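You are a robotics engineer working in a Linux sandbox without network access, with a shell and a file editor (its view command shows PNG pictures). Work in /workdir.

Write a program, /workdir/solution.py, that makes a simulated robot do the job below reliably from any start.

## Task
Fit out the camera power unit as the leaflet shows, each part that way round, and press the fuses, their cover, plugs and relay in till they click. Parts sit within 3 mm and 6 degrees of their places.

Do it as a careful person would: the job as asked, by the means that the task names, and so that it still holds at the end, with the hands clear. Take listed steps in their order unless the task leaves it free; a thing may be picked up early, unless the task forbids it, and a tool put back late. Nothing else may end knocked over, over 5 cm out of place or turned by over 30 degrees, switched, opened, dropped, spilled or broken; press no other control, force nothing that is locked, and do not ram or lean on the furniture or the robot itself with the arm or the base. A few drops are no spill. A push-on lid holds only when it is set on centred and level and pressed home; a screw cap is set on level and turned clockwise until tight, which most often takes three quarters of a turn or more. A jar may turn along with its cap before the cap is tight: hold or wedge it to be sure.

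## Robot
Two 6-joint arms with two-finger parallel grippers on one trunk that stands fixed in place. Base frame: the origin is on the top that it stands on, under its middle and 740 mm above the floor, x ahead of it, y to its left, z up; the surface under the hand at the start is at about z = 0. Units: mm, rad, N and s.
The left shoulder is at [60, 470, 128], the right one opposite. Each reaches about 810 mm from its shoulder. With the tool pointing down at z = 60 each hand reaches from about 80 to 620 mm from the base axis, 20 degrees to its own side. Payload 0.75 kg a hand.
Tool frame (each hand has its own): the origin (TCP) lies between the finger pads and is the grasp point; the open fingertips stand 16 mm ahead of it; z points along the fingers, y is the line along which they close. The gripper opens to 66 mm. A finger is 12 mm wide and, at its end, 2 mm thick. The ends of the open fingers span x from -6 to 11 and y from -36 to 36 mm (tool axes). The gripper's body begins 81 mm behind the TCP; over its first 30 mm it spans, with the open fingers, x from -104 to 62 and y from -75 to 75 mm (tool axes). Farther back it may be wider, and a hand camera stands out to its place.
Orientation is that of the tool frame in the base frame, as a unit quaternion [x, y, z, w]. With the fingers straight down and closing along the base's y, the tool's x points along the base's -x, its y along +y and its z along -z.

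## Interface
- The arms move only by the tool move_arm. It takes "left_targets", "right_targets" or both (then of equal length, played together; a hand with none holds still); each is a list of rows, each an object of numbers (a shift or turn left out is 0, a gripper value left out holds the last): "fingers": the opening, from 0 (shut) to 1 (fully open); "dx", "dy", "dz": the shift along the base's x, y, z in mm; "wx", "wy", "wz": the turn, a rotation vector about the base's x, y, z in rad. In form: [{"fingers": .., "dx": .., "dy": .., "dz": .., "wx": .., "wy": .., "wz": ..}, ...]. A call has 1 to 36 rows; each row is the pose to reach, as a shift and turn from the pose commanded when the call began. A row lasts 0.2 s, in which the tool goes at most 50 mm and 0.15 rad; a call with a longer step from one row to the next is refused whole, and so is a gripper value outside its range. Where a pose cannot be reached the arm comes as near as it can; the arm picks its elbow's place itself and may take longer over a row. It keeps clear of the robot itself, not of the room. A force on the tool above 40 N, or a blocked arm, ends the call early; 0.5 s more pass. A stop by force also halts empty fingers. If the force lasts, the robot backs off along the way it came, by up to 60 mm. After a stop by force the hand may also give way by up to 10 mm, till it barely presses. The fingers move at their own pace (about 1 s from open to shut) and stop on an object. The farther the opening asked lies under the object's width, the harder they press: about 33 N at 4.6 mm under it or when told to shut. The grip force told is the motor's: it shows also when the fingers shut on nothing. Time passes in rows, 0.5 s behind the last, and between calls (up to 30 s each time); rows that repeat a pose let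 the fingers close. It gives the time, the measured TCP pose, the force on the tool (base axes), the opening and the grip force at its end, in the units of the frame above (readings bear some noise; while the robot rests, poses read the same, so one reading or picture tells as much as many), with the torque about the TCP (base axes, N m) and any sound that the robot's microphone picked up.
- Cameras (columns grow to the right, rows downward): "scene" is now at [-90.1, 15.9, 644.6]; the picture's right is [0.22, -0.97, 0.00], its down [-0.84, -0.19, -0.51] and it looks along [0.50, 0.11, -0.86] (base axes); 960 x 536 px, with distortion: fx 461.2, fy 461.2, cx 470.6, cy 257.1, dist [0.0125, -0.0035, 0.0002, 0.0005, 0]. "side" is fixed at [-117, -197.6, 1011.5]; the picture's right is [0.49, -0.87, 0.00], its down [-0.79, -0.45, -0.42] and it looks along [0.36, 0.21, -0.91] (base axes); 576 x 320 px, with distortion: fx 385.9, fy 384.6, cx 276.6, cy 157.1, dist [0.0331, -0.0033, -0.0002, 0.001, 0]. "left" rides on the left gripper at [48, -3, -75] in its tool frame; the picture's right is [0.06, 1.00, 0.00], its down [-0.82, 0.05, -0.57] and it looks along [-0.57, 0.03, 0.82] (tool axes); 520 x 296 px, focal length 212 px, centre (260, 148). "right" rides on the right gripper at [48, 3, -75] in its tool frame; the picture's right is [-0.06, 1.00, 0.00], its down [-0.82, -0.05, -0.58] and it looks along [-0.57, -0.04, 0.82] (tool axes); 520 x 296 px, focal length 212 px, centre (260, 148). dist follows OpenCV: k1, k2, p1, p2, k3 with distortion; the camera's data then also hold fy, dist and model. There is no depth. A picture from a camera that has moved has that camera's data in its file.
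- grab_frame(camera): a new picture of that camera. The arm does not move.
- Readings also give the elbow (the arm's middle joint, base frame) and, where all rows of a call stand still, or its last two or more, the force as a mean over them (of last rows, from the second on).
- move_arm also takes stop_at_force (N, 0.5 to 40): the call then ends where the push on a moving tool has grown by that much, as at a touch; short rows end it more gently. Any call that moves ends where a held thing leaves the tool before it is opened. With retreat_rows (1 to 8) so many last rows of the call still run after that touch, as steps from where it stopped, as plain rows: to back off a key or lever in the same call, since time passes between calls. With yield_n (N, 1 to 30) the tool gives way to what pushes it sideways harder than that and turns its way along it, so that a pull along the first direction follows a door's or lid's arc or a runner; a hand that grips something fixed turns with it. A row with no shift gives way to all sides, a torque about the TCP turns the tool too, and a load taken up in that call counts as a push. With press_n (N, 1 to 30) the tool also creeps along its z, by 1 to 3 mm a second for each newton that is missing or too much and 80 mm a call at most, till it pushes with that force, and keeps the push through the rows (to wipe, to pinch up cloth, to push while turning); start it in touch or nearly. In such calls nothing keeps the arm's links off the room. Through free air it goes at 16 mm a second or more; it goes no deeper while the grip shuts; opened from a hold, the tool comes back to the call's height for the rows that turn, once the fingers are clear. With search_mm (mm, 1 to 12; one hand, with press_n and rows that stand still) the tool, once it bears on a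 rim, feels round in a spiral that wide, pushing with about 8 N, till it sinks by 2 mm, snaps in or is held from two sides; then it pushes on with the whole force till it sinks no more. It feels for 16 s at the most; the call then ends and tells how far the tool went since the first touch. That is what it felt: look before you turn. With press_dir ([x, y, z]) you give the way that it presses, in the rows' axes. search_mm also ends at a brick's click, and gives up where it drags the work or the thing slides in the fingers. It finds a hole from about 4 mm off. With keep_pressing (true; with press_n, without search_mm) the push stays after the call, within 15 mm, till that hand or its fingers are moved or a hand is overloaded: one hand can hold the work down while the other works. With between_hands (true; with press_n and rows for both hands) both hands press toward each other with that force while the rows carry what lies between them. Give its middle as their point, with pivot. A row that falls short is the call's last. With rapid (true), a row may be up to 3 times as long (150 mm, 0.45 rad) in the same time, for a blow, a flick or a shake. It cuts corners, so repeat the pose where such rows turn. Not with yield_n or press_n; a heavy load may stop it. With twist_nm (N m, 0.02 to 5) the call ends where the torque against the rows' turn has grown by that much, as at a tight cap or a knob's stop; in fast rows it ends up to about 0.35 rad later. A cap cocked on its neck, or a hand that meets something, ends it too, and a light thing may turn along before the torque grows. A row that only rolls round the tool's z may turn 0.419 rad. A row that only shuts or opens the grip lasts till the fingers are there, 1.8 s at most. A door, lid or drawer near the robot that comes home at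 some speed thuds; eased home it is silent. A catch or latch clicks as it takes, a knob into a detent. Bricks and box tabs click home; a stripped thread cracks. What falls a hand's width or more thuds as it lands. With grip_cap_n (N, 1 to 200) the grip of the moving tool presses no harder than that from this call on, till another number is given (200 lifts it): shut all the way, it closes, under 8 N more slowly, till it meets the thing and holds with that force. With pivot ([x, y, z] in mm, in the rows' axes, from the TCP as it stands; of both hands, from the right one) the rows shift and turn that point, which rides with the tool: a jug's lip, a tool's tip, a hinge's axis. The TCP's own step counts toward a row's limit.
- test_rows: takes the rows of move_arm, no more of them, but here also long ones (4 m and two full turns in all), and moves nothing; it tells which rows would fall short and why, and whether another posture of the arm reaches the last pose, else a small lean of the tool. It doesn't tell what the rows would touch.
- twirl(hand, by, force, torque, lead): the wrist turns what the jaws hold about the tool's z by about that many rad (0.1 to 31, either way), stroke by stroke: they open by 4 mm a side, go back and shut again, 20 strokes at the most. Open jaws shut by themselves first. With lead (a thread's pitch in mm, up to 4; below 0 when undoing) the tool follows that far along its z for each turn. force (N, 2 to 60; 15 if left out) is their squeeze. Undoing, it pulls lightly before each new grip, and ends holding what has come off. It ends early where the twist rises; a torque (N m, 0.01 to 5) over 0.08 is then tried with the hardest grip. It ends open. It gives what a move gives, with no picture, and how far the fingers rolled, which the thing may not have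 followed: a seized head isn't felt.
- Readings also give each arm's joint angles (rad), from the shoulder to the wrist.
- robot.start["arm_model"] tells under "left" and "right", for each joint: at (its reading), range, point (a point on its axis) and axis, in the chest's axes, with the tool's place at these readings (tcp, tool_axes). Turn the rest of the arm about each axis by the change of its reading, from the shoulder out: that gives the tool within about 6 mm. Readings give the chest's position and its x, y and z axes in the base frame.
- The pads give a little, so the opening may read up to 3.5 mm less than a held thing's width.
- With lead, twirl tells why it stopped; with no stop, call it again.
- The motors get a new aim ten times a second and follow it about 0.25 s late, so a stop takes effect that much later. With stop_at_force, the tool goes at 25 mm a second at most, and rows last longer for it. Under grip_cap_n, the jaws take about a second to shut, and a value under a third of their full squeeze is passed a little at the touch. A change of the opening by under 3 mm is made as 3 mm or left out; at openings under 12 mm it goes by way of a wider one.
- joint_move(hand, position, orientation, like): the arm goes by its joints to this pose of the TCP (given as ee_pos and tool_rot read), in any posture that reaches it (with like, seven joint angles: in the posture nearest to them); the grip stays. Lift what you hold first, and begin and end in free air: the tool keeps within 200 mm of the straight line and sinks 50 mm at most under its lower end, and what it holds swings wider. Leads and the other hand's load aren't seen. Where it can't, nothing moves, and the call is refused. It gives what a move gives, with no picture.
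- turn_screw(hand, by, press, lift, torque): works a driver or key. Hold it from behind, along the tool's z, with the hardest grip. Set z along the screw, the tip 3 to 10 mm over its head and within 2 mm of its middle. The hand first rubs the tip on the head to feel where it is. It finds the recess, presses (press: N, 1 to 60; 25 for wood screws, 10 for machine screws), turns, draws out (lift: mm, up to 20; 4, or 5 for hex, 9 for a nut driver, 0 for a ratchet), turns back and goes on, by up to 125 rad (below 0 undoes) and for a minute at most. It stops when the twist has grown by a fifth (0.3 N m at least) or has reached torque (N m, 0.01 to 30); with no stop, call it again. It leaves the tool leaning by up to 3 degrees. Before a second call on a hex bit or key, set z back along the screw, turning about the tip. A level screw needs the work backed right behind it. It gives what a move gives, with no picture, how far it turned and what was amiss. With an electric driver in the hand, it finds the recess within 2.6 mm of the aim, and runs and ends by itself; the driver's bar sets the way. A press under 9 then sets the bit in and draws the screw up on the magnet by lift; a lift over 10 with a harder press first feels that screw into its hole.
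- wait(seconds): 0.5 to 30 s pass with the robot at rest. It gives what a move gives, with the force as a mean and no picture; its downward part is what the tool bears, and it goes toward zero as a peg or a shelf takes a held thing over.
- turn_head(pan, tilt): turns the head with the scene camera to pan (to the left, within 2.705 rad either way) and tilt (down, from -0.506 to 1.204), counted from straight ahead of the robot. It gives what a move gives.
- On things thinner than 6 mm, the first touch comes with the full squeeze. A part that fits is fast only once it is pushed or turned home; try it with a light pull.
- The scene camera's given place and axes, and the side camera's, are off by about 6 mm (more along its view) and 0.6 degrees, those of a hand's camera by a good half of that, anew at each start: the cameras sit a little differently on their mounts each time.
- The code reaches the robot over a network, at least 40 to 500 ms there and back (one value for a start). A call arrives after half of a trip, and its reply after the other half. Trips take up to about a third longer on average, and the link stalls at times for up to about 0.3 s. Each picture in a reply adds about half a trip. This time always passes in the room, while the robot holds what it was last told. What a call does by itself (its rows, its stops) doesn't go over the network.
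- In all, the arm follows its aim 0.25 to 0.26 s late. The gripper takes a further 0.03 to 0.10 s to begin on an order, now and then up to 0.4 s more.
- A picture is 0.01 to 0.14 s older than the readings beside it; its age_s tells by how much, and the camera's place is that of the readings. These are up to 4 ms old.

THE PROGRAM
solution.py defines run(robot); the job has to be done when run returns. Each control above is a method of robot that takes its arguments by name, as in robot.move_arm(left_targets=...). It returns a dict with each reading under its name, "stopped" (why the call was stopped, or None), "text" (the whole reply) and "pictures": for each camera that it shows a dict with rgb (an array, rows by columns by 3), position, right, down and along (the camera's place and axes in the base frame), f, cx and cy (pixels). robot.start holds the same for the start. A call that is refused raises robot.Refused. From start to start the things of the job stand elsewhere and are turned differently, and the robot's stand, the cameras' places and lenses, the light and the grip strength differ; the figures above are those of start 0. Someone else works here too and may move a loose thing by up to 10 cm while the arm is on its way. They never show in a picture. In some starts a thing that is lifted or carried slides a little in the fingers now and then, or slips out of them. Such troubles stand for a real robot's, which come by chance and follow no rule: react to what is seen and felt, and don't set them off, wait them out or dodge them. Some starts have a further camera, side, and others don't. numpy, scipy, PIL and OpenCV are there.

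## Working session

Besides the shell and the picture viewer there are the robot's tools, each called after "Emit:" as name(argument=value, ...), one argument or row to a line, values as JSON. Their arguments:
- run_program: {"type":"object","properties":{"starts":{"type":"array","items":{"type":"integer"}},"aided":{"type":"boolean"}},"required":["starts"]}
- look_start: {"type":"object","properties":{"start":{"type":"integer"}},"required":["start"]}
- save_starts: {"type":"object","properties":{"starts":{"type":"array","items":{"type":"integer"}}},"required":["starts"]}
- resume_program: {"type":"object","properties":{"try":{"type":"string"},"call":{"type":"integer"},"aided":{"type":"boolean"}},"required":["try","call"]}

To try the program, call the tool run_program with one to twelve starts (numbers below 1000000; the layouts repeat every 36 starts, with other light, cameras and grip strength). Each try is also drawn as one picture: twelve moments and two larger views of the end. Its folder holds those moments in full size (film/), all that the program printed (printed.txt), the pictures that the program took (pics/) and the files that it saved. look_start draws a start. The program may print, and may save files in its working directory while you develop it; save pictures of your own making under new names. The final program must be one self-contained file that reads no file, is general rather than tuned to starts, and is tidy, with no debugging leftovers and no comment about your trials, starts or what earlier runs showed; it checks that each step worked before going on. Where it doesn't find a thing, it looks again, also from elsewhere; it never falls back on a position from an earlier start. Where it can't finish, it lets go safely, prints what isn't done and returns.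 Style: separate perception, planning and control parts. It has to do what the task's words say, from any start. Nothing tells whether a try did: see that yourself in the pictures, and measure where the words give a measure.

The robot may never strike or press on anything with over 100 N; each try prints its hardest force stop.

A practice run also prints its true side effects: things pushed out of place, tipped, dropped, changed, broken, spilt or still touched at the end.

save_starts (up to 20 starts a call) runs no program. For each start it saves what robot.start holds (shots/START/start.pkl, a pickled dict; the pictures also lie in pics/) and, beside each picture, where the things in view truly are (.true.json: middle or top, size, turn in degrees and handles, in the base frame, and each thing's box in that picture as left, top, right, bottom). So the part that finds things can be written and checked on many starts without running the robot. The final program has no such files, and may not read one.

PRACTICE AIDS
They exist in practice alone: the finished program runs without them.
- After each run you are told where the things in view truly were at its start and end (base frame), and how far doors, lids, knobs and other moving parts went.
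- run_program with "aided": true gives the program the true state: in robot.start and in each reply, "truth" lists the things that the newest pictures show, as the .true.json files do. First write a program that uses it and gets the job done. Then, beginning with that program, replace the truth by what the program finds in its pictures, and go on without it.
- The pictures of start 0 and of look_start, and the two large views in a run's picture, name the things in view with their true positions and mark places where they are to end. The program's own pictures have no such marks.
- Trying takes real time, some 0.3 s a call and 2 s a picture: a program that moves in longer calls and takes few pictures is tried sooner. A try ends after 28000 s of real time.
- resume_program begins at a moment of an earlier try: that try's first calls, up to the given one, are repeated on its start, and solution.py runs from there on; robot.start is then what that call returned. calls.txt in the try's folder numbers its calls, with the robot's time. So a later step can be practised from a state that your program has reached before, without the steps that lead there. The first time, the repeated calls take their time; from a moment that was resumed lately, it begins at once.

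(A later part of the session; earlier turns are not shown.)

Emit:
run_program(
  starts=[27,28,29,30,31,32,33,34,35,0,5,6],
  aided=true,
)

```text
start 27: the program ran to its end; ended at 2175 s after 863 calls; force stops 0; side effects: none; picture: runs/032_start27/film.png
truly, at the start (base frame, mm): supply module middle [131.0, 252.0, 17.0], turned -140.0 degrees; backup battery middle [353.0, 309.0, 26.0], turned -99.0 degrees; purple fuse middle [446.0, -90.0, 3.0], turned 34.0 degrees; pink fuse middle [370.0, -108.0, 6.0], turned 3.0 degrees; orange fuse middle [332.0, -291.0, 3.0], turned 53.0 degrees; red fuse middle [322.0, -189.0, 9.0], turned 167.0 degrees; output plug middle [456.0, 291.0, 6.0], turned 165.0 degrees; output plug middle [495.0, -27.0, 6.0], turned -119.0 degrees; output plug middle [414.0, -140.0, 6.0], turned 121.0 degrees; output plug middle [225.0, -302.0, 6.0], turned 64.0 degrees; blue relay middle [112.0, -35.0, 14.0], turned -89.0 degrees; fuse cover middle [499.0, 434.0, 14.0], turned -157.0 degrees; fuse stand middle [312.0, -133.0, 8.0], turned -87.0 degrees; power unit chassis middle [313.0, 100.0, 11.0], turned -90.0 degrees; leaflet middle [629.0, 153.0, 133.0], turned -88.0 degrees; sealing ring middle [380.0, -376.0, 18.0], turned -90.0 degrees
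truly, at the end (base frame, mm): supply module middle [370.0, 159.0, 23.0], turned -90.0 degrees; backup battery middle [370.0, 40.0, 32.0], turned -90.0 degrees; purple fuse middle [297.0, 191.0, 22.0], turned -90.0 degrees; pink fuse middle [297.0, 157.0, 22.0], turned -91.0 degrees; orange fuse middle [297.0, 123.0, 22.0], turned -90.0 degrees; red fuse middle [297.0, 89.0, 22.0], turned 90.0 degrees; output plug middle [247.0, 157.0, 24.0], turned -90.0 degrees; output plug middle [247.0, 89.0, 24.0], turned 89.0 degrees; output plug middle [247.0, 191.0, 24.0], turned 88.0 degrees; output plug middle [247.0, 123.0, 24.0], turned 89.0 degrees; blue relay middle [283.0, 24.0, 31.0], turned 180.0 degrees; fuse cover middle [297.0, 140.0, 24.0], turned -90.0 degrees; power board middle [296.0, -464.0, 21.0], turned -90.0 degrees; diode ring middle [380.0, -464.0, 19.0], turned -90.0 degrees; sensor board middle [296.0, -376.0, 23.0], turned -90.0 degrees; ribbed parts board middle [338.0, -420.0, 8.0], turned -90.0 degrees
All parts are fitted.

start 28: the program ran to its end; ended at 2333 s after 1014 calls; force stops 0; side effects: none; picture: runs/032_start28/film.png
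truly, at the start (base frame, mm): supply module middle [229.0, 343.0, 17.0], turned 9.0 degrees; backup battery middle [361.0, 305.0, 26.0], turned -80.0 degrees; purple fuse middle [501.0, -112.0, 3.0], turned 149.0 degrees; pink fuse middle [465.0, -16.0, 3.0], turned -99.0 degrees; orange fuse middle [464.0, -66.0, 3.0], turned 69.0 degrees; red fuse middle [490.0, 50.0, 3.0], turned 61.0 degrees; output plug middle [458.0, 231.0, 6.0], turned -113.0 degrees; output plug middle [181.0, -165.0, 6.0], turned -126.0 degrees; output plug middle [112.0, -221.0, 6.0], turned -8.0 degrees; output plug middle [311.0, -167.0, 12.0], turned 6.0 degrees; blue relay middle [516.0, -162.0, 14.0], turned 162.0 degrees; fuse cover middle [475.0, 334.0, 14.0], turned -68.0 degrees; tail cap middle [403.0, -755.0, 39.0], turned -78.0 degrees; diode ring middle [380.0, -464.0, 19.0], turned -90.0 degrees; power board middle [296.0, -464.0, 21.0], turned -90.0 degrees; leaflet middle [637.0, -620.0, 133.0], turned -90.0 degrees
truly, at the end (base frame, mm): supply module middle [370.0, 160.0, 23.0], turned -90.0 degrees; backup battery middle [369.0, 40.0, 32.0], turned -90.0 degrees; purple fuse middle [297.0, 191.0, 22.0], turned -92.0 degrees; pink fuse middle [297.0, 157.0, 22.0], turned 90.0 degrees; orange fuse middle [297.0, 123.0, 23.0], turned -90.0 degrees; red fuse middle [297.0, 89.0, 22.0], turned 90.0 degrees; output plug middle [247.0, 191.0, 24.0], turned 89.0 degrees; output plug middle [247.0, 123.0, 24.0], turned -91.0 degrees; output plug middle [247.0, 157.0, 24.0], turned 89.0 degrees; output plug middle [247.0, 89.0, 24.0], turned 89.0 degrees; blue relay middle [283.0, 24.0, 31.0], turned 178.0 degrees; fuse cover middle [297.0, 140.0, 24.0], turned -90.0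 degrees; power board middle [296.0, -464.0, 21.0], turned -90.0 degrees; diode ring middle [380.0, -464.0, 19.0], turned -90.0 degrees; sensor board middle [296.0, -376.0, 23.0], turned -90.0 degrees; ribbed parts board middle [338.0, -420.0, 8.0], turned -90.0 degrees
All parts are fitted.

start 29: the program ran to its end; ended at 2826 s after 1118 calls; force stops 0; side effects: none; picture: runs/032_start29/film.png
truly, at the start (base frame, mm): supply module middle [73.0, 271.0, 17.0], turned -39.0 degrees; backup battery middle [349.0, 305.0, 26.0], turned 137.0 degrees; purple fuse middle [192.0, -67.0, 3.0], turned -12.0 degrees; pink fuse middle [229.0, -276.0, 3.0], turned -177.0 degrees; orange fuse middle [440.0, -33.0, 3.0], turned -94.0 degrees; red fuse middle [497.0, 104.0, 3.0], turned 28.0 degrees; output plug middle [184.0, -166.0, 6.0], turned 26.0 degrees; output plug middle [426.0, -83.0, 6.0], turned -174.0 degrees; output plug middle [334.0, -259.0, 6.0], turned 32.0 degrees; output plug middle [394.0, -267.0, 6.0], turned 83.0 degrees; blue relay middle [138.0, 2.0, 14.0], turned -166.0 degrees; fuse cover middle [259.0, 467.0, 14.0], turned 9.0 degrees; power unit chassis middle [313.0, 100.0, 11.0], turned -90.0 degrees; fuse stand middle [278.0, -145.0, 8.0], turned -90.0 degrees; sensor board middle [296.0, -376.0, 23.0], turned -90.0 degrees; leaflet middle [634.0, 81.0, 133.0], turned -89.0 degrees
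truly, at the end (base frame, mm): supply module middle [370.0, 159.0, 23.0], turned -90.0 degrees; backup battery middle [370.0, 39.0, 32.0], turned -90.0 degrees; purple fuse middle [297.0, 190.0, 22.0], turned -90.0 degrees; pink fuse middle [297.0, 156.0, 22.0], turned 89.0 degrees; orange fuse middle [259.0, 136.0, 18.0], turned 40.0 degrees; red fuse middle [297.0, 88.0, 22.0], turned -90.0 degrees; output plug middle [247.0, 190.0, 24.0], turned 90.0 degrees; output plug middle [247.0, 156.0, 24.0], turned 89.0 degrees; output plug middle [247.0, 122.0, 24.0], turned 89.0 degrees; output plug middle [247.0, 88.0, 24.0], turned 90.0 degrees; blue relay middle [283.0, 23.0, 31.0], turned 180.0 degrees; fuse cover middle [297.0, 139.0, 24.0], turned -90.0 degrees; power board middle [296.0, -464.0, 21.0], turned -90.0 degrees; diode ring middle [380.0, -464.0, 19.0], turned -90.0 degrees; sensor board middle [296.0, -376.0, 23.0], turned -90.0 degrees; ribbed parts board middle [338.0, -420.0, 8.0], turned -90.0 degrees
Not done: orange fuse

start 30: the program ran to its end; ended at 4350 s after 1388 calls; force stops 1, the hardest at 42 N; side effects: none; picture: runs/032_start30/film.png
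truly, at the start (base frame, mm): supply module middle [248.0, 340.0, 17.0], turned 11.0 degrees; backup battery middle [377.0, 337.0, 26.0], turned 80.0 degrees; purple fuse middle [454.0, -138.0, 3.0], turned 159.0 degrees; pink fuse middle [495.0, -38.0, 3.0], turned 37.0 degrees; orange fuse middle [164.0, -212.0, 3.0], turned -176.0 degrees; red fuse middle [363.0, -130.0, 3.0], turned -83.0 degrees; output plug middle [482.0, -84.0, 6.0], turned 87.0 degrees; output plug middle [168.0, -166.0, 6.0], turned -103.0 degrees; output plug middle [374.0, -92.0, 6.0], turned 7.0 degrees; output plug middle [182.0, -70.0, 6.0], turned 64.0 degrees; blue relay middle [496.0, 106.0, 14.0], turned 161.0 degrees; fuse cover middle [475.0, 228.0, 14.0], turned -72.0 degrees; fuse stand middle [278.0, -145.0, 8.0], turned -90.0 degrees; power unit chassis middle [313.0, 100.0, 11.0], turned -90.0 degrees; leaflet middle [637.0, 100.0, 133.0], turned -90.0 degrees; sensor board middle [296.0, -376.0, 23.0], turned -90.0 degrees
truly, at the end (base frame, mm): supply module middle [345.0, 331.0, 26.0], turned 138.0 degrees; backup battery middle [369.0, 40.0, 32.0], turned -90.0 degrees; purple fuse middle [297.0, 190.0, 22.0], turned -91.0 degrees; pink fuse middle [297.0, 156.0, 22.0], turned -89.0 degrees; orange fuse middle [164.0, -212.0, 3.0], turned -176.0 degrees; red fuse middle [137.0, 20.0, 3.0], turned -121.0 degrees; output plug middle [247.0, 190.0, 24.0], turned 91.0 degrees; output plug middle [248.0, 88.0, 24.0], turned 89.0 degrees; output plug middle [247.0, 156.0, 24.0], turned -90.0 degrees; output plug middle [232.0, 136.0, 16.0], turned 124.0 degrees; blue relay middle [284.0, 23.0, 31.0], turned -180.0 degrees; fuse cover middle [297.0, 139.0, 24.0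], turned -90.0 degrees; power board middle [296.0, -464.0, 21.0], turned -90.0 degrees; diode ring middle [380.0, -464.0, 19.0], turned -90.0 degrees; sensor board middle [296.0, -376.0, 23.0], turned -90.0 degrees; ribbed parts board middle [338.0, -420.0, 8.0], turned -90.0 degrees
Not done: supply, orange fuse, red fuse, plug

start 31: the program ran to its end; ended at 3370 s after 1121 calls; force stops 0; side effects: none; picture: runs/032_start31/film.png
truly, at the start (base frame, mm): supply module middle [259.0, 509.0, 17.0], turned 13.0 degrees; backup battery middle [161.0, 353.0, 26.0], turned -136.0 degrees; purple fuse middle [109.0, 16.0, 3.0], turned -53.0 degrees; pink fuse middle [69.0, 76.0, 3.0], turned -11.0 degrees; orange fuse middle [232.0, -169.0, 9.0], turned -118.0 degrees; red fuse middle [332.0, -217.0, 3.0], turned 62.0 degrees; output plug middle [390.0, 312.0, 6.0], turned -46.0 degrees; output plug middle [408.0, 107.0, 6.0], turned 135.0 degrees; output plug middle [90.0, -218.0, 6.0], turned -15.0 degrees; output plug middle [421.0, -114.0, 6.0], turned 125.0 degrees; blue relay middle [331.0, -62.0, 14.0], turned -175.0 degrees; fuse cover middle [307.0, 382.0, 14.0], turned -107.0 degrees; diode ring middle [330.0, -414.0, 19.0], turned -90.0 degrees; leaflet middle [587.0, -570.0, 133.0], turned -90.0 degrees; sealing ring middle [330.0, -326.0, 18.0], turned -90.0 degrees; power board middle [246.0, -414.0, 21.0], turned -90.0 degrees
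truly, at the end (base frame, mm): supply module middle [319.0, 210.0, 23.0], turned -90.0 degrees; backup battery middle [161.0, 353.0, 26.0], turned -136.0 degrees; purple fuse middle [247.0, 241.0, 22.0], turned -89.0 degrees; pink fuse middle [247.0, 207.0, 22.0], turned -91.0 degrees; orange fuse middle [247.0, 173.0, 22.0], turned 89.0 degrees; red fuse middle [247.0, 139.0, 22.0], turned -90.0 degrees; output plug middle [197.0, 139.0, 24.0], turned 90.0 degrees; output plug middle [197.0, 207.0, 24.0], turned 90.0 degrees; output plug middle [197.0, 173.0, 24.0], turned -90.0 degrees; output plug middle [197.0, 241.0, 24.0], turned 89.0 degrees; blue relay middle [233.0, 74.0, 31.0], turned 179.0 degrees; fuse cover middle [247.0, 190.0, 24.0], turned 90.0 degrees; power board middle [246.0, -414.0, 21.0], turned -90.0 degrees; diode ring middle [330.0, -414.0, 19.0], turned -90.0 degrees; ribbed parts board middle [288.0, -370.0, 8.0], turned -90.0 degrees; sensor board middle [246.0, -326.0, 23.0], turned -90.0 degrees
Not done: battery

start 32: the program ran to its end; ended at 2220 s after 969 calls; force stops 0; side effects: none; picture: runs/032_start32/film.png
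truly, at the start (base frame, mm): supply module middle [72.0, 266.0, 17.0], turned -69.0 degrees; backup battery middle [406.0, 372.0, 26.0], turned -122.0 degrees; purple fuse middle [142.0, 94.0, 3.0], turned 137.0 degrees; pink fuse middle [161.0, 32.0, 3.0], turned -84.0 degrees; orange fuse middle [387.0, -80.0, 3.0], turned -133.0 degrees; red fuse middle [410.0, -143.0, 3.0], turned -14.0 degrees; output plug middle [105.0, -141.0, 6.0], turned -175.0 degrees; output plug middle [470.0, 7.0, 6.0], turned 78.0 degrees; output plug middle [193.0, -240.0, 6.0], turned 64.0 degrees; output plug middle [138.0, -101.0, 6.0], turned 98.0 degrees; blue relay middle [495.0, 62.0, 14.0], turned -144.0 degrees; fuse cover middle [466.0, 184.0, 14.0], turned 87.0 degrees; power unit chassis middle [313.0, 100.0, 11.0], turned -90.0 degrees; fuse stand middle [278.0, -145.0, 8.0], turned -90.0 degrees; leaflet middle [637.0, 100.0, 133.0], turned -90.0 degrees; sensor board middle [296.0, -376.0, 23.0], turned -90.0 degrees
truly, at the end (base frame, mm): supply module middle [370.0, 159.0, 23.0], turned -90.0 degrees; backup battery middle [370.0, 40.0, 32.0], turned -89.0 degrees; purple fuse middle [297.0, 191.0, 22.0], turned -90.0 degrees; pink fuse middle [297.0, 157.0, 22.0], turned -89.0 degrees; orange fuse middle [297.0, 123.0, 22.0], turned -90.0 degrees; red fuse middle [297.0, 89.0, 22.0], turned -90.0 degrees; output plug middle [247.0, 89.0, 24.0], turned 90.0 degrees; output plug middle [247.0, 157.0, 24.0], turned 89.0 degrees; output plug middle [247.0, 191.0, 24.0], turned -91.0 degrees; output plug middle [247.0, 123.0, 24.0], turned 90.0 degrees; blue relay middle [283.0, 24.0, 31.0], turned 179.0 degrees; fuse cover middle [297.0, 140.0, 24.0], turned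 -90.0 degrees; power board middle [296.0, -464.0, 21.0], turned -90.0 degrees; diode ring middle [380.0, -464.0, 19.0], turned -90.0 degrees; sensor board middle [296.0, -376.0, 23.0], turned -90.0 degrees; ribbed parts board middle [338.0, -420.0, 8.0], turned -90.0 degrees
All parts are fitted.

start 33: the program ran to its end; ended at 6311 s after 1998 calls; force stops 0; side effects: pressed on wallx+ with the arm or base; picture: runs/032_start33/film.png
truly, at the start (base frame, mm): supply module middle [292.0, 509.0, 17.0], turned 112.0 degrees; backup battery middle [225.0, 405.0, 26.0], turned 7.0 degrees; purple fuse middle [134.0, 352.0, 3.0], turned 106.0 degrees; pink fuse middle [131.0, -41.0, 3.0], turned -134.0 degrees; orange fuse middle [89.0, -66.0, 3.0], turned 31.0 degrees; red fuse middle [417.0, -68.0, 3.0], turned 29.0 degrees; output plug middle [404.0, 162.0, 6.0], turned -90.0 degrees; output plug middle [440.0, 74.0, 6.0], turned 22.0 degrees; output plug middle [352.0, -59.0, 6.0], turned 131.0 degrees; output plug middle [182.0, -210.0, 6.0], turned 167.0 degrees; blue relay middle [-16.0, -88.0, 14.0], turned -23.0 degrees; fuse cover middle [407.0, 449.0, 14.0], turned 91.0 degrees; diode ring middle [330.0, -364.0, 19.0], turned -90.0 degrees; leaflet middle [587.0, -520.0, 133.0], turned -90.0 degrees; power board middle [246.0, -364.0, 21.0], turned -90.0 degrees; tail cap middle [353.0, -655.0, 39.0], turned -78.0 degrees
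truly, at the end (base frame, mm): supply module middle [292.0, 509.0, 17.0], turned 112.0 degrees; backup battery middle [225.0, 405.0, 26.0], turned 7.0 degrees; purple fuse middle [134.0, 352.0, 3.0], turned 106.0 degrees; pink fuse middle [131.0, -41.0, 3.0], turned -134.0 degrees; orange fuse middle [89.0, -66.0, 3.0], turned 31.0 degrees; red fuse middle [417.0, -68.0, 3.0], turned 29.0 degrees; output plug middle [404.0, 162.0, 6.0], turned -90.0 degrees; output plug middle [440.0, 74.0, 6.0], turned 22.0 degrees; output plug middle [352.0, -59.0, 6.0], turned 131.0 degrees; output plug middle [182.0, -210.0, 6.0], turned 167.0 degrees; blue relay middle [-16.0, -88.0, 14.0], turned -23.0 degrees; fuse cover middle [407.0, 449.0, 14.0], turned 91.0 degrees; diode ring middle [330.0, -364.0, 19.0], turned -90.0 degrees; power board middle [246.0, -364.0, 21.0], turned -90.0 degrees; ribbed parts board middle [288.0, -320.0, 8.0], turned -90.0 degrees; tail cap middle [353.0, -655.0, 39.0], turned -78.0 degrees
Not done: supply, battery, purple fuse, pink fuse, orange fuse, red fuse, fuse cover, plug, plug, plug, plug, relay

start 34: the program ran to its end; ended at 2849 s after 1060 calls; force stops 2, the hardest at 52 N; side effects: none; picture: runs/032_start34/film.png
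truly, at the start (base frame, mm): supply module middle [317.0, 306.0, 17.0], turned 114.0 degrees; backup battery middle [195.0, 311.0, 26.0], turned 29.0 degrees; purple fuse middle [453.0, 11.0, 3.0], turned -53.0 degrees; pink fuse middle [113.0, 29.0, 3.0], turned 26.0 degrees; orange fuse middle [344.0, -263.0, 3.0], turned 109.0 degrees; red fuse middle [127.0, -63.0, 3.0], turned -8.0 degrees; output plug middle [475.0, 81.0, 6.0], turned 151.0 degrees; output plug middle [504.0, -8.0, 6.0], turned 43.0 degrees; output plug middle [62.0, 86.0, 6.0], turned -12.0 degrees; output plug middle [477.0, -169.0, 6.0], turned -47.0 degrees; blue relay middle [380.0, -189.0, 14.0], turned 57.0 degrees; fuse cover middle [443.0, 356.0, 14.0], turned 41.0 degrees; power unit chassis middle [313.0, 100.0, 11.0], turned -90.0 degrees; fuse stand middle [278.0, -145.0, 8.0], turned -90.0 degrees; leaflet middle [637.0, 100.0, 133.0], turned -90.0 degrees; sensor board middle [296.0, -376.0, 23.0], turned -90.0 degrees
truly, at the end (base frame, mm): supply module middle [370.0, 159.0, 23.0], turned -90.0 degrees; backup battery middle [369.0, 40.0, 32.0], turned -90.0 degrees; purple fuse middle [269.0, 185.0, 12.0], turned 155.0 degrees; pink fuse middle [298.0, 157.0, 22.0], turned -90.0 degrees; orange fuse middle [298.0, 123.0, 22.0], turned -90.0 degrees; red fuse middle [298.0, 89.0, 22.0], turned 90.0 degrees; output plug middle [248.0, 157.0, 24.0], turned 90.0 degrees; output plug middle [248.0, 123.0, 24.0], turned 90.0 degrees; output plug middle [248.0, 89.0, 24.0], turned 89.0 degrees; output plug middle [248.0, 191.0, 24.0], turned -91.0 degrees; blue relay middle [283.0, 24.0, 31.0], turned 180.0 degrees; fuse cover middle [298.0, 140.0, 25.0], turned 90.0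 degrees; power board middle [296.0, -464.0, 21.0], turned -90.0 degrees; diode ring middle [380.0, -464.0, 19.0], turned -90.0 degrees; sensor board middle [296.0, -376.0, 23.0], turned -90.0 degrees; ribbed parts board middle [338.0, -420.0, 8.0], turned -90.0 degrees
Not done: purple fuse

start 35: the program ran to its end; ended at 2360 s after 942 calls; force stops 0; side effects: none; picture: runs/032_start35/film.png
truly, at the start (base frame, mm): supply module middle [90.0, 308.0, 17.0], turned 121.0 degrees; backup battery middle [275.0, 363.0, 26.0], turned 69.0 degrees; purple fuse middle [344.0, -208.0, 3.0], turned -21.0 degrees; pink fuse middle [407.0, -121.0, 3.0], turned -6.0 degrees; orange fuse middle [80.0, -136.0, 3.0], turned -108.0 degrees; red fuse middle [422.0, 239.0, 3.0], turned -55.0 degrees; output plug middle [471.0, -156.0, 6.0], turned 90.0 degrees; output plug middle [310.0, -14.0, 12.0], turned 80.0 degrees; output plug middle [212.0, -221.0, 6.0], turned -156.0 degrees; output plug middle [122.0, 46.0, 6.0], turned 77.0 degrees; blue relay middle [415.0, 55.0, 14.0], turned -150.0 degrees; fuse cover middle [409.0, 410.0, 14.0], turned -116.0 degrees; fuse stand middle [299.0, -79.0, 8.0], turned -93.0 degrees; power unit chassis middle [263.0, 150.0, 11.0], turned -90.0 degrees; leaflet middle [587.0, 150.0, 133.0], turned -90.0 degrees; sensor board middle [246.0, -326.0, 23.0], turned -90.0 degrees
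truly, at the end (base frame, mm): supply module middle [320.0, 210.0, 23.0], turned -90.0 degrees; backup battery middle [319.0, 91.0, 32.0], turned -90.0 degrees; purple fuse middle [247.0, 241.0, 22.0], turned -90.0 degrees; pink fuse middle [247.0, 207.0, 22.0], turned 90.0 degrees; orange fuse middle [247.0, 173.0, 22.0], turned 91.0 degrees; red fuse middle [247.0, 139.0, 22.0], turned -90.0 degrees; output plug middle [197.0, 241.0, 24.0], turned 89.0 degrees; output plug middle [197.0, 139.0, 24.0], turned 89.0 degrees; output plug middle [197.0, 207.0, 24.0], turned 89.0 degrees; output plug middle [197.0, 173.0, 24.0], turned 90.0 degrees; blue relay middle [233.0, 74.0, 31.0], turned -180.0 degrees; fuse cover middle [247.0, 190.0, 24.0], turned 90.0 degrees; diode ring middle [330.0, -414.0, 19.0], turned -90.0 degrees; power board middle [246.0, -414.0, 21.0], turned -90.0 degrees; ribbed parts board middle [288.0, -370.0, 8.0], turned -90.0 degrees; sealing ring middle [330.0, -326.0, 18.0], turned -90.0 degrees
All parts are fitted.

start 0: the program ran to its end; ended at 3278 s after 1135 calls; force stops 16, the hardest at 40 N; side effects: none; picture: runs/032_start0/film.png
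truly, at the start (base frame, mm): supply module middle [58.0, 185.0, 17.0], turned -68.0 degrees; backup battery middle [425.0, 315.0, 26.0], turned 66.0 degrees; purple fuse middle [262.0, -303.0, 3.0], turned 141.0 degrees; pink fuse middle [158.0, -50.0, 3.0], turned -170.0 degrees; orange fuse middle [231.0, -50.0, 3.0], turned -62.0 degrees; red fuse middle [393.0, -111.0, 3.0], turned -25.0 degrees; output plug middle [449.0, 132.0, 6.0], turned 156.0 degrees; output plug middle [346.0, -159.0, 6.0], turned -103.0 degrees; output plug middle [451.0, 37.0, 6.0], turned -66.0 degrees; output plug middle [437.0, -194.0, 6.0], turned -71.0 degrees; blue relay middle [167.0, 27.0, 14.0], turned 30.0 degrees; fuse cover middle [216.0, 313.0, 14.0], turned -138.0 degrees; fuse stand middle [278.0, -145.0, 8.0], turned -90.0 degrees; power unit chassis middle [313.0, 100.0, 11.0], turned -90.0 degrees; leaflet middle [594.0, 185.0, 133.0], turned -85.0 degrees; sensor board middle [296.0, -376.0, 23.0], turned -90.0 degrees
truly, at the end (base frame, mm): supply module middle [368.0, 160.0, 23.0], turned -90.0 degrees; backup battery middle [443.0, 99.0, 22.0], turned -90.0 degrees; purple fuse middle [296.0, 191.0, 22.0], turned -90.0 degrees; pink fuse middle [296.0, 157.0, 22.0], turned 90.0 degrees; orange fuse middle [297.0, 123.0, 22.0], turned -89.0 degrees; red fuse middle [297.0, 89.0, 22.0], turned 90.0 degrees; output plug middle [495.0, 126.0, 6.0], turned -175.0 degrees; output plug middle [247.0, 123.0, 24.0], turned 89.0 degrees; output plug middle [246.0, 157.0, 24.0], turned 90.0 degrees; output plug middle [246.0, 191.0, 24.0], turned 89.0 degrees; blue relay middle [283.0, 24.0, 31.0], turned -1.0 degrees; fuse cover middle [297.0, 140.0, 24.0],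 turned 90.0 degrees; power board middle [296.0, -464.0, 21.0], turned -90.0 degrees; diode ring middle [380.0, -464.0, 19.0], turned -90.0 degrees; sensor board middle [296.0, -376.0, 23.0], turned -90.0 degrees; ribbed parts board middle [338.0, -420.0, 8.0], turned -90.0 degrees
Not done: battery, plug

start 5: the program ran to its end; ended at 2337 s after 900 calls; force stops 1, the hardest at 53 N; side effects: none; picture: runs/032_start5/film.png
truly, at the start (base frame, mm): supply module middle [69.0, 294.0, 17.0], turned 138.0 degrees; backup battery middle [303.0, 410.0, 26.0], turned -122.0 degrees; purple fuse middle [298.0, 21.0, 9.0], turned -48.0 degrees; pink fuse middle [286.0, -111.0, 9.0], turned -175.0 degrees; orange fuse middle [101.0, 15.0, 3.0], turned 167.0 degrees; red fuse middle [450.0, -33.0, 3.0], turned -8.0 degrees; output plug middle [453.0, 380.0, 6.0], turned 34.0 degrees; output plug middle [159.0, 253.0, 6.0], turned 24.0 degrees; output plug middle [60.0, -78.0, 6.0], turned 65.0 degrees; output plug middle [425.0, 10.0, 6.0], turned 171.0 degrees; blue relay middle [470.0, 87.0, 14.0], turned 113.0 degrees; fuse cover middle [386.0, 535.0, 14.0], turned -89.0 degrees; diode ring middle [380.0, -364.0, 19.0], turned -90.0 degrees; power board middle [296.0, -364.0, 21.0], turned -90.0 degrees; ribbed parts board middle [338.0, -320.0, 8.0], turned -90.0 degrees; tail cap middle [403.0, -655.0, 39.0], turned -78.0 degrees
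truly, at the end (base frame, mm): supply module middle [369.0, 260.0, 23.0], turned -90.0 degrees; backup battery middle [368.0, 141.0, 32.0], turned -90.0 degrees; purple fuse middle [297.0, 291.0, 22.0], turned -88.0 degrees; pink fuse middle [297.0, 257.0, 22.0], turned -91.0 degrees; orange fuse middle [297.0, 223.0, 22.0], turned -90.0 degrees; red fuse middle [297.0, 189.0, 22.0], turned -90.0 degrees; output plug middle [264.0, 221.0, 20.0], turned 90.0 degrees; output plug middle [247.0, 257.0, 24.0], turned 90.0 degrees; output plug middle [247.0, 189.0, 24.0], turned 90.0 degrees; output plug middle [247.0, 291.0, 24.0], turned -90.0 degrees; blue relay middle [283.0, 124.0, 31.0], turned 180.0 degrees; fuse cover middle [297.0, 240.0, 24.0], turned -90.0 degrees; power board middle [296.0, -364.0, 21.0], turned -90.0 degrees; diode ring middle [380.0, -364.0, 19.0], turned -90.0 degrees; ribbed parts board middle [338.0, -320.0, 8.0], turned -90.0 degrees; sensor board middle [296.0, -276.0, 23.0], turned -90.0 degrees
Not done: plug

start 6: the program ran to its end; ended at 2597 s after 1081 calls; force stops 1, the hardest at 42 N; side effects: none; picture: runs/032_start6/film.png
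truly, at the start (base frame, mm): supply module middle [250.0, 323.0, 17.0], turned -51.0 degrees; backup battery middle [351.0, 295.0, 26.0], turned -85.0 degrees; purple fuse middle [82.0, -142.0, 3.0], turned -5.0 degrees; pink fuse middle [448.0, -43.0, 3.0], turned 28.0 degrees; orange fuse middle [463.0, -154.0, 3.0], turned 14.0 degrees; red fuse middle [413.0, -151.0, 3.0], turned 40.0 degrees; output plug middle [474.0, 49.0, 6.0], turned -15.0 degrees; output plug middle [371.0, -111.0, 6.0], turned 44.0 degrees; output plug middle [92.0, -246.0, 6.0], turned -101.0 degrees; output plug middle [174.0, -246.0, 6.0], turned 36.0 degrees; blue relay middle [100.0, 43.0, 14.0], turned 130.0 degrees; fuse cover middle [433.0, 457.0, 14.0], turned 14.0 degrees; fuse stand middle [278.0, -145.0, 8.0], turned -90.0 degrees; power unit chassis middle [313.0, 100.0, 11.0], turned -90.0 degrees; sealing ring middle [380.0, -376.0, 18.0], turned -90.0 degrees; sensor board middle [296.0, -376.0, 23.0], turned -90.0 degrees
truly, at the end (base frame, mm): supply module middle [369.0, 159.0, 23.0], turned -90.0 degrees; backup battery middle [369.0, 41.0, 32.0], turned 90.0 degrees; purple fuse middle [297.0, 191.0, 22.0], turned 91.0 degrees; pink fuse middle [297.0, 157.0, 22.0], turned -89.0 degrees; orange fuse middle [297.0, 123.0, 22.0], turned -90.0 degrees; red fuse middle [297.0, 89.0, 22.0], turned 90.0 degrees; output plug middle [247.0, 157.0, 24.0], turned 89.0 degrees; output plug middle [247.0, 191.0, 24.0], turned 90.0 degrees; output plug middle [247.0, 89.0, 24.0], turned 90.0 degrees; output plug middle [247.0, 123.0, 24.0], turned 90.0 degrees; blue relay middle [283.0, 24.0, 31.0], turned 180.0 degrees; fuse cover middle [297.0, 140.0, 24.0], turned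 -90.0 degrees; power board middle [296.0, -464.0, 21.0], turned -90.0 degrees; diode ring middle [380.0, -464.0, 19.0], turned -90.0 degrees; sensor board middle [296.0, -376.0, 23.0], turned -90.0 degrees; ribbed parts board middle [338.0, -420.0, 8.0], turned -90.0 degrees
All parts are fitted.
```

```bash
cd /workdir; ls; ls src; wc -l src/*.py; ls runs | tail -15; cat dev/tr.sh
```

```text
build.py
dev
layouts.txt
pics
runs
shots
solution.py
src
start0
truthlib.py
view
10_geometry.py
20_kinematics.py
30_shapes.py
40_vision.py
42_hand.py
44_parts.py
45_fallen.py
46_survey.py
48_scene.py
50_planning.py
52_grips.py
60_control.py
70_job.py
    92 src/10_geometry.py
    98 src/20_kinematics.py
   245 src/30_shapes.py
   262 src/40_vision.py
    96 src/42_hand.py
   120 src/44_parts.py
   137 src/45_fallen.py
   234 src/46_survey.py
   131 src/48_scene.py
   203 src/50_planning.py
   216 src/52_grips.py
   268 src/60_control.py
   409 src/70_job.py
  2511 total
030_start25
030_start26
031_start0
032_start0
032_start27
032_start28
032_start29
032_start30
032_start31
032_start32
032_start33
032_start34
032_start35
032_start5
032_start6
#!/bin/bash
# tr.sh dir [from-line] [lines] [width]
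tail -n +${2:-1} $1/trace.txt | head -n ${3:-1000} | sed 's/np.float64//g; s/  */ /g; s/\[ /[/g; s/ \]/]/g; s/-0\.\([] ]\)/0\1/g; s/\([0-9]\)\.\([] ]\)/\1\2/g' | cut -c1-${4:-190}
```

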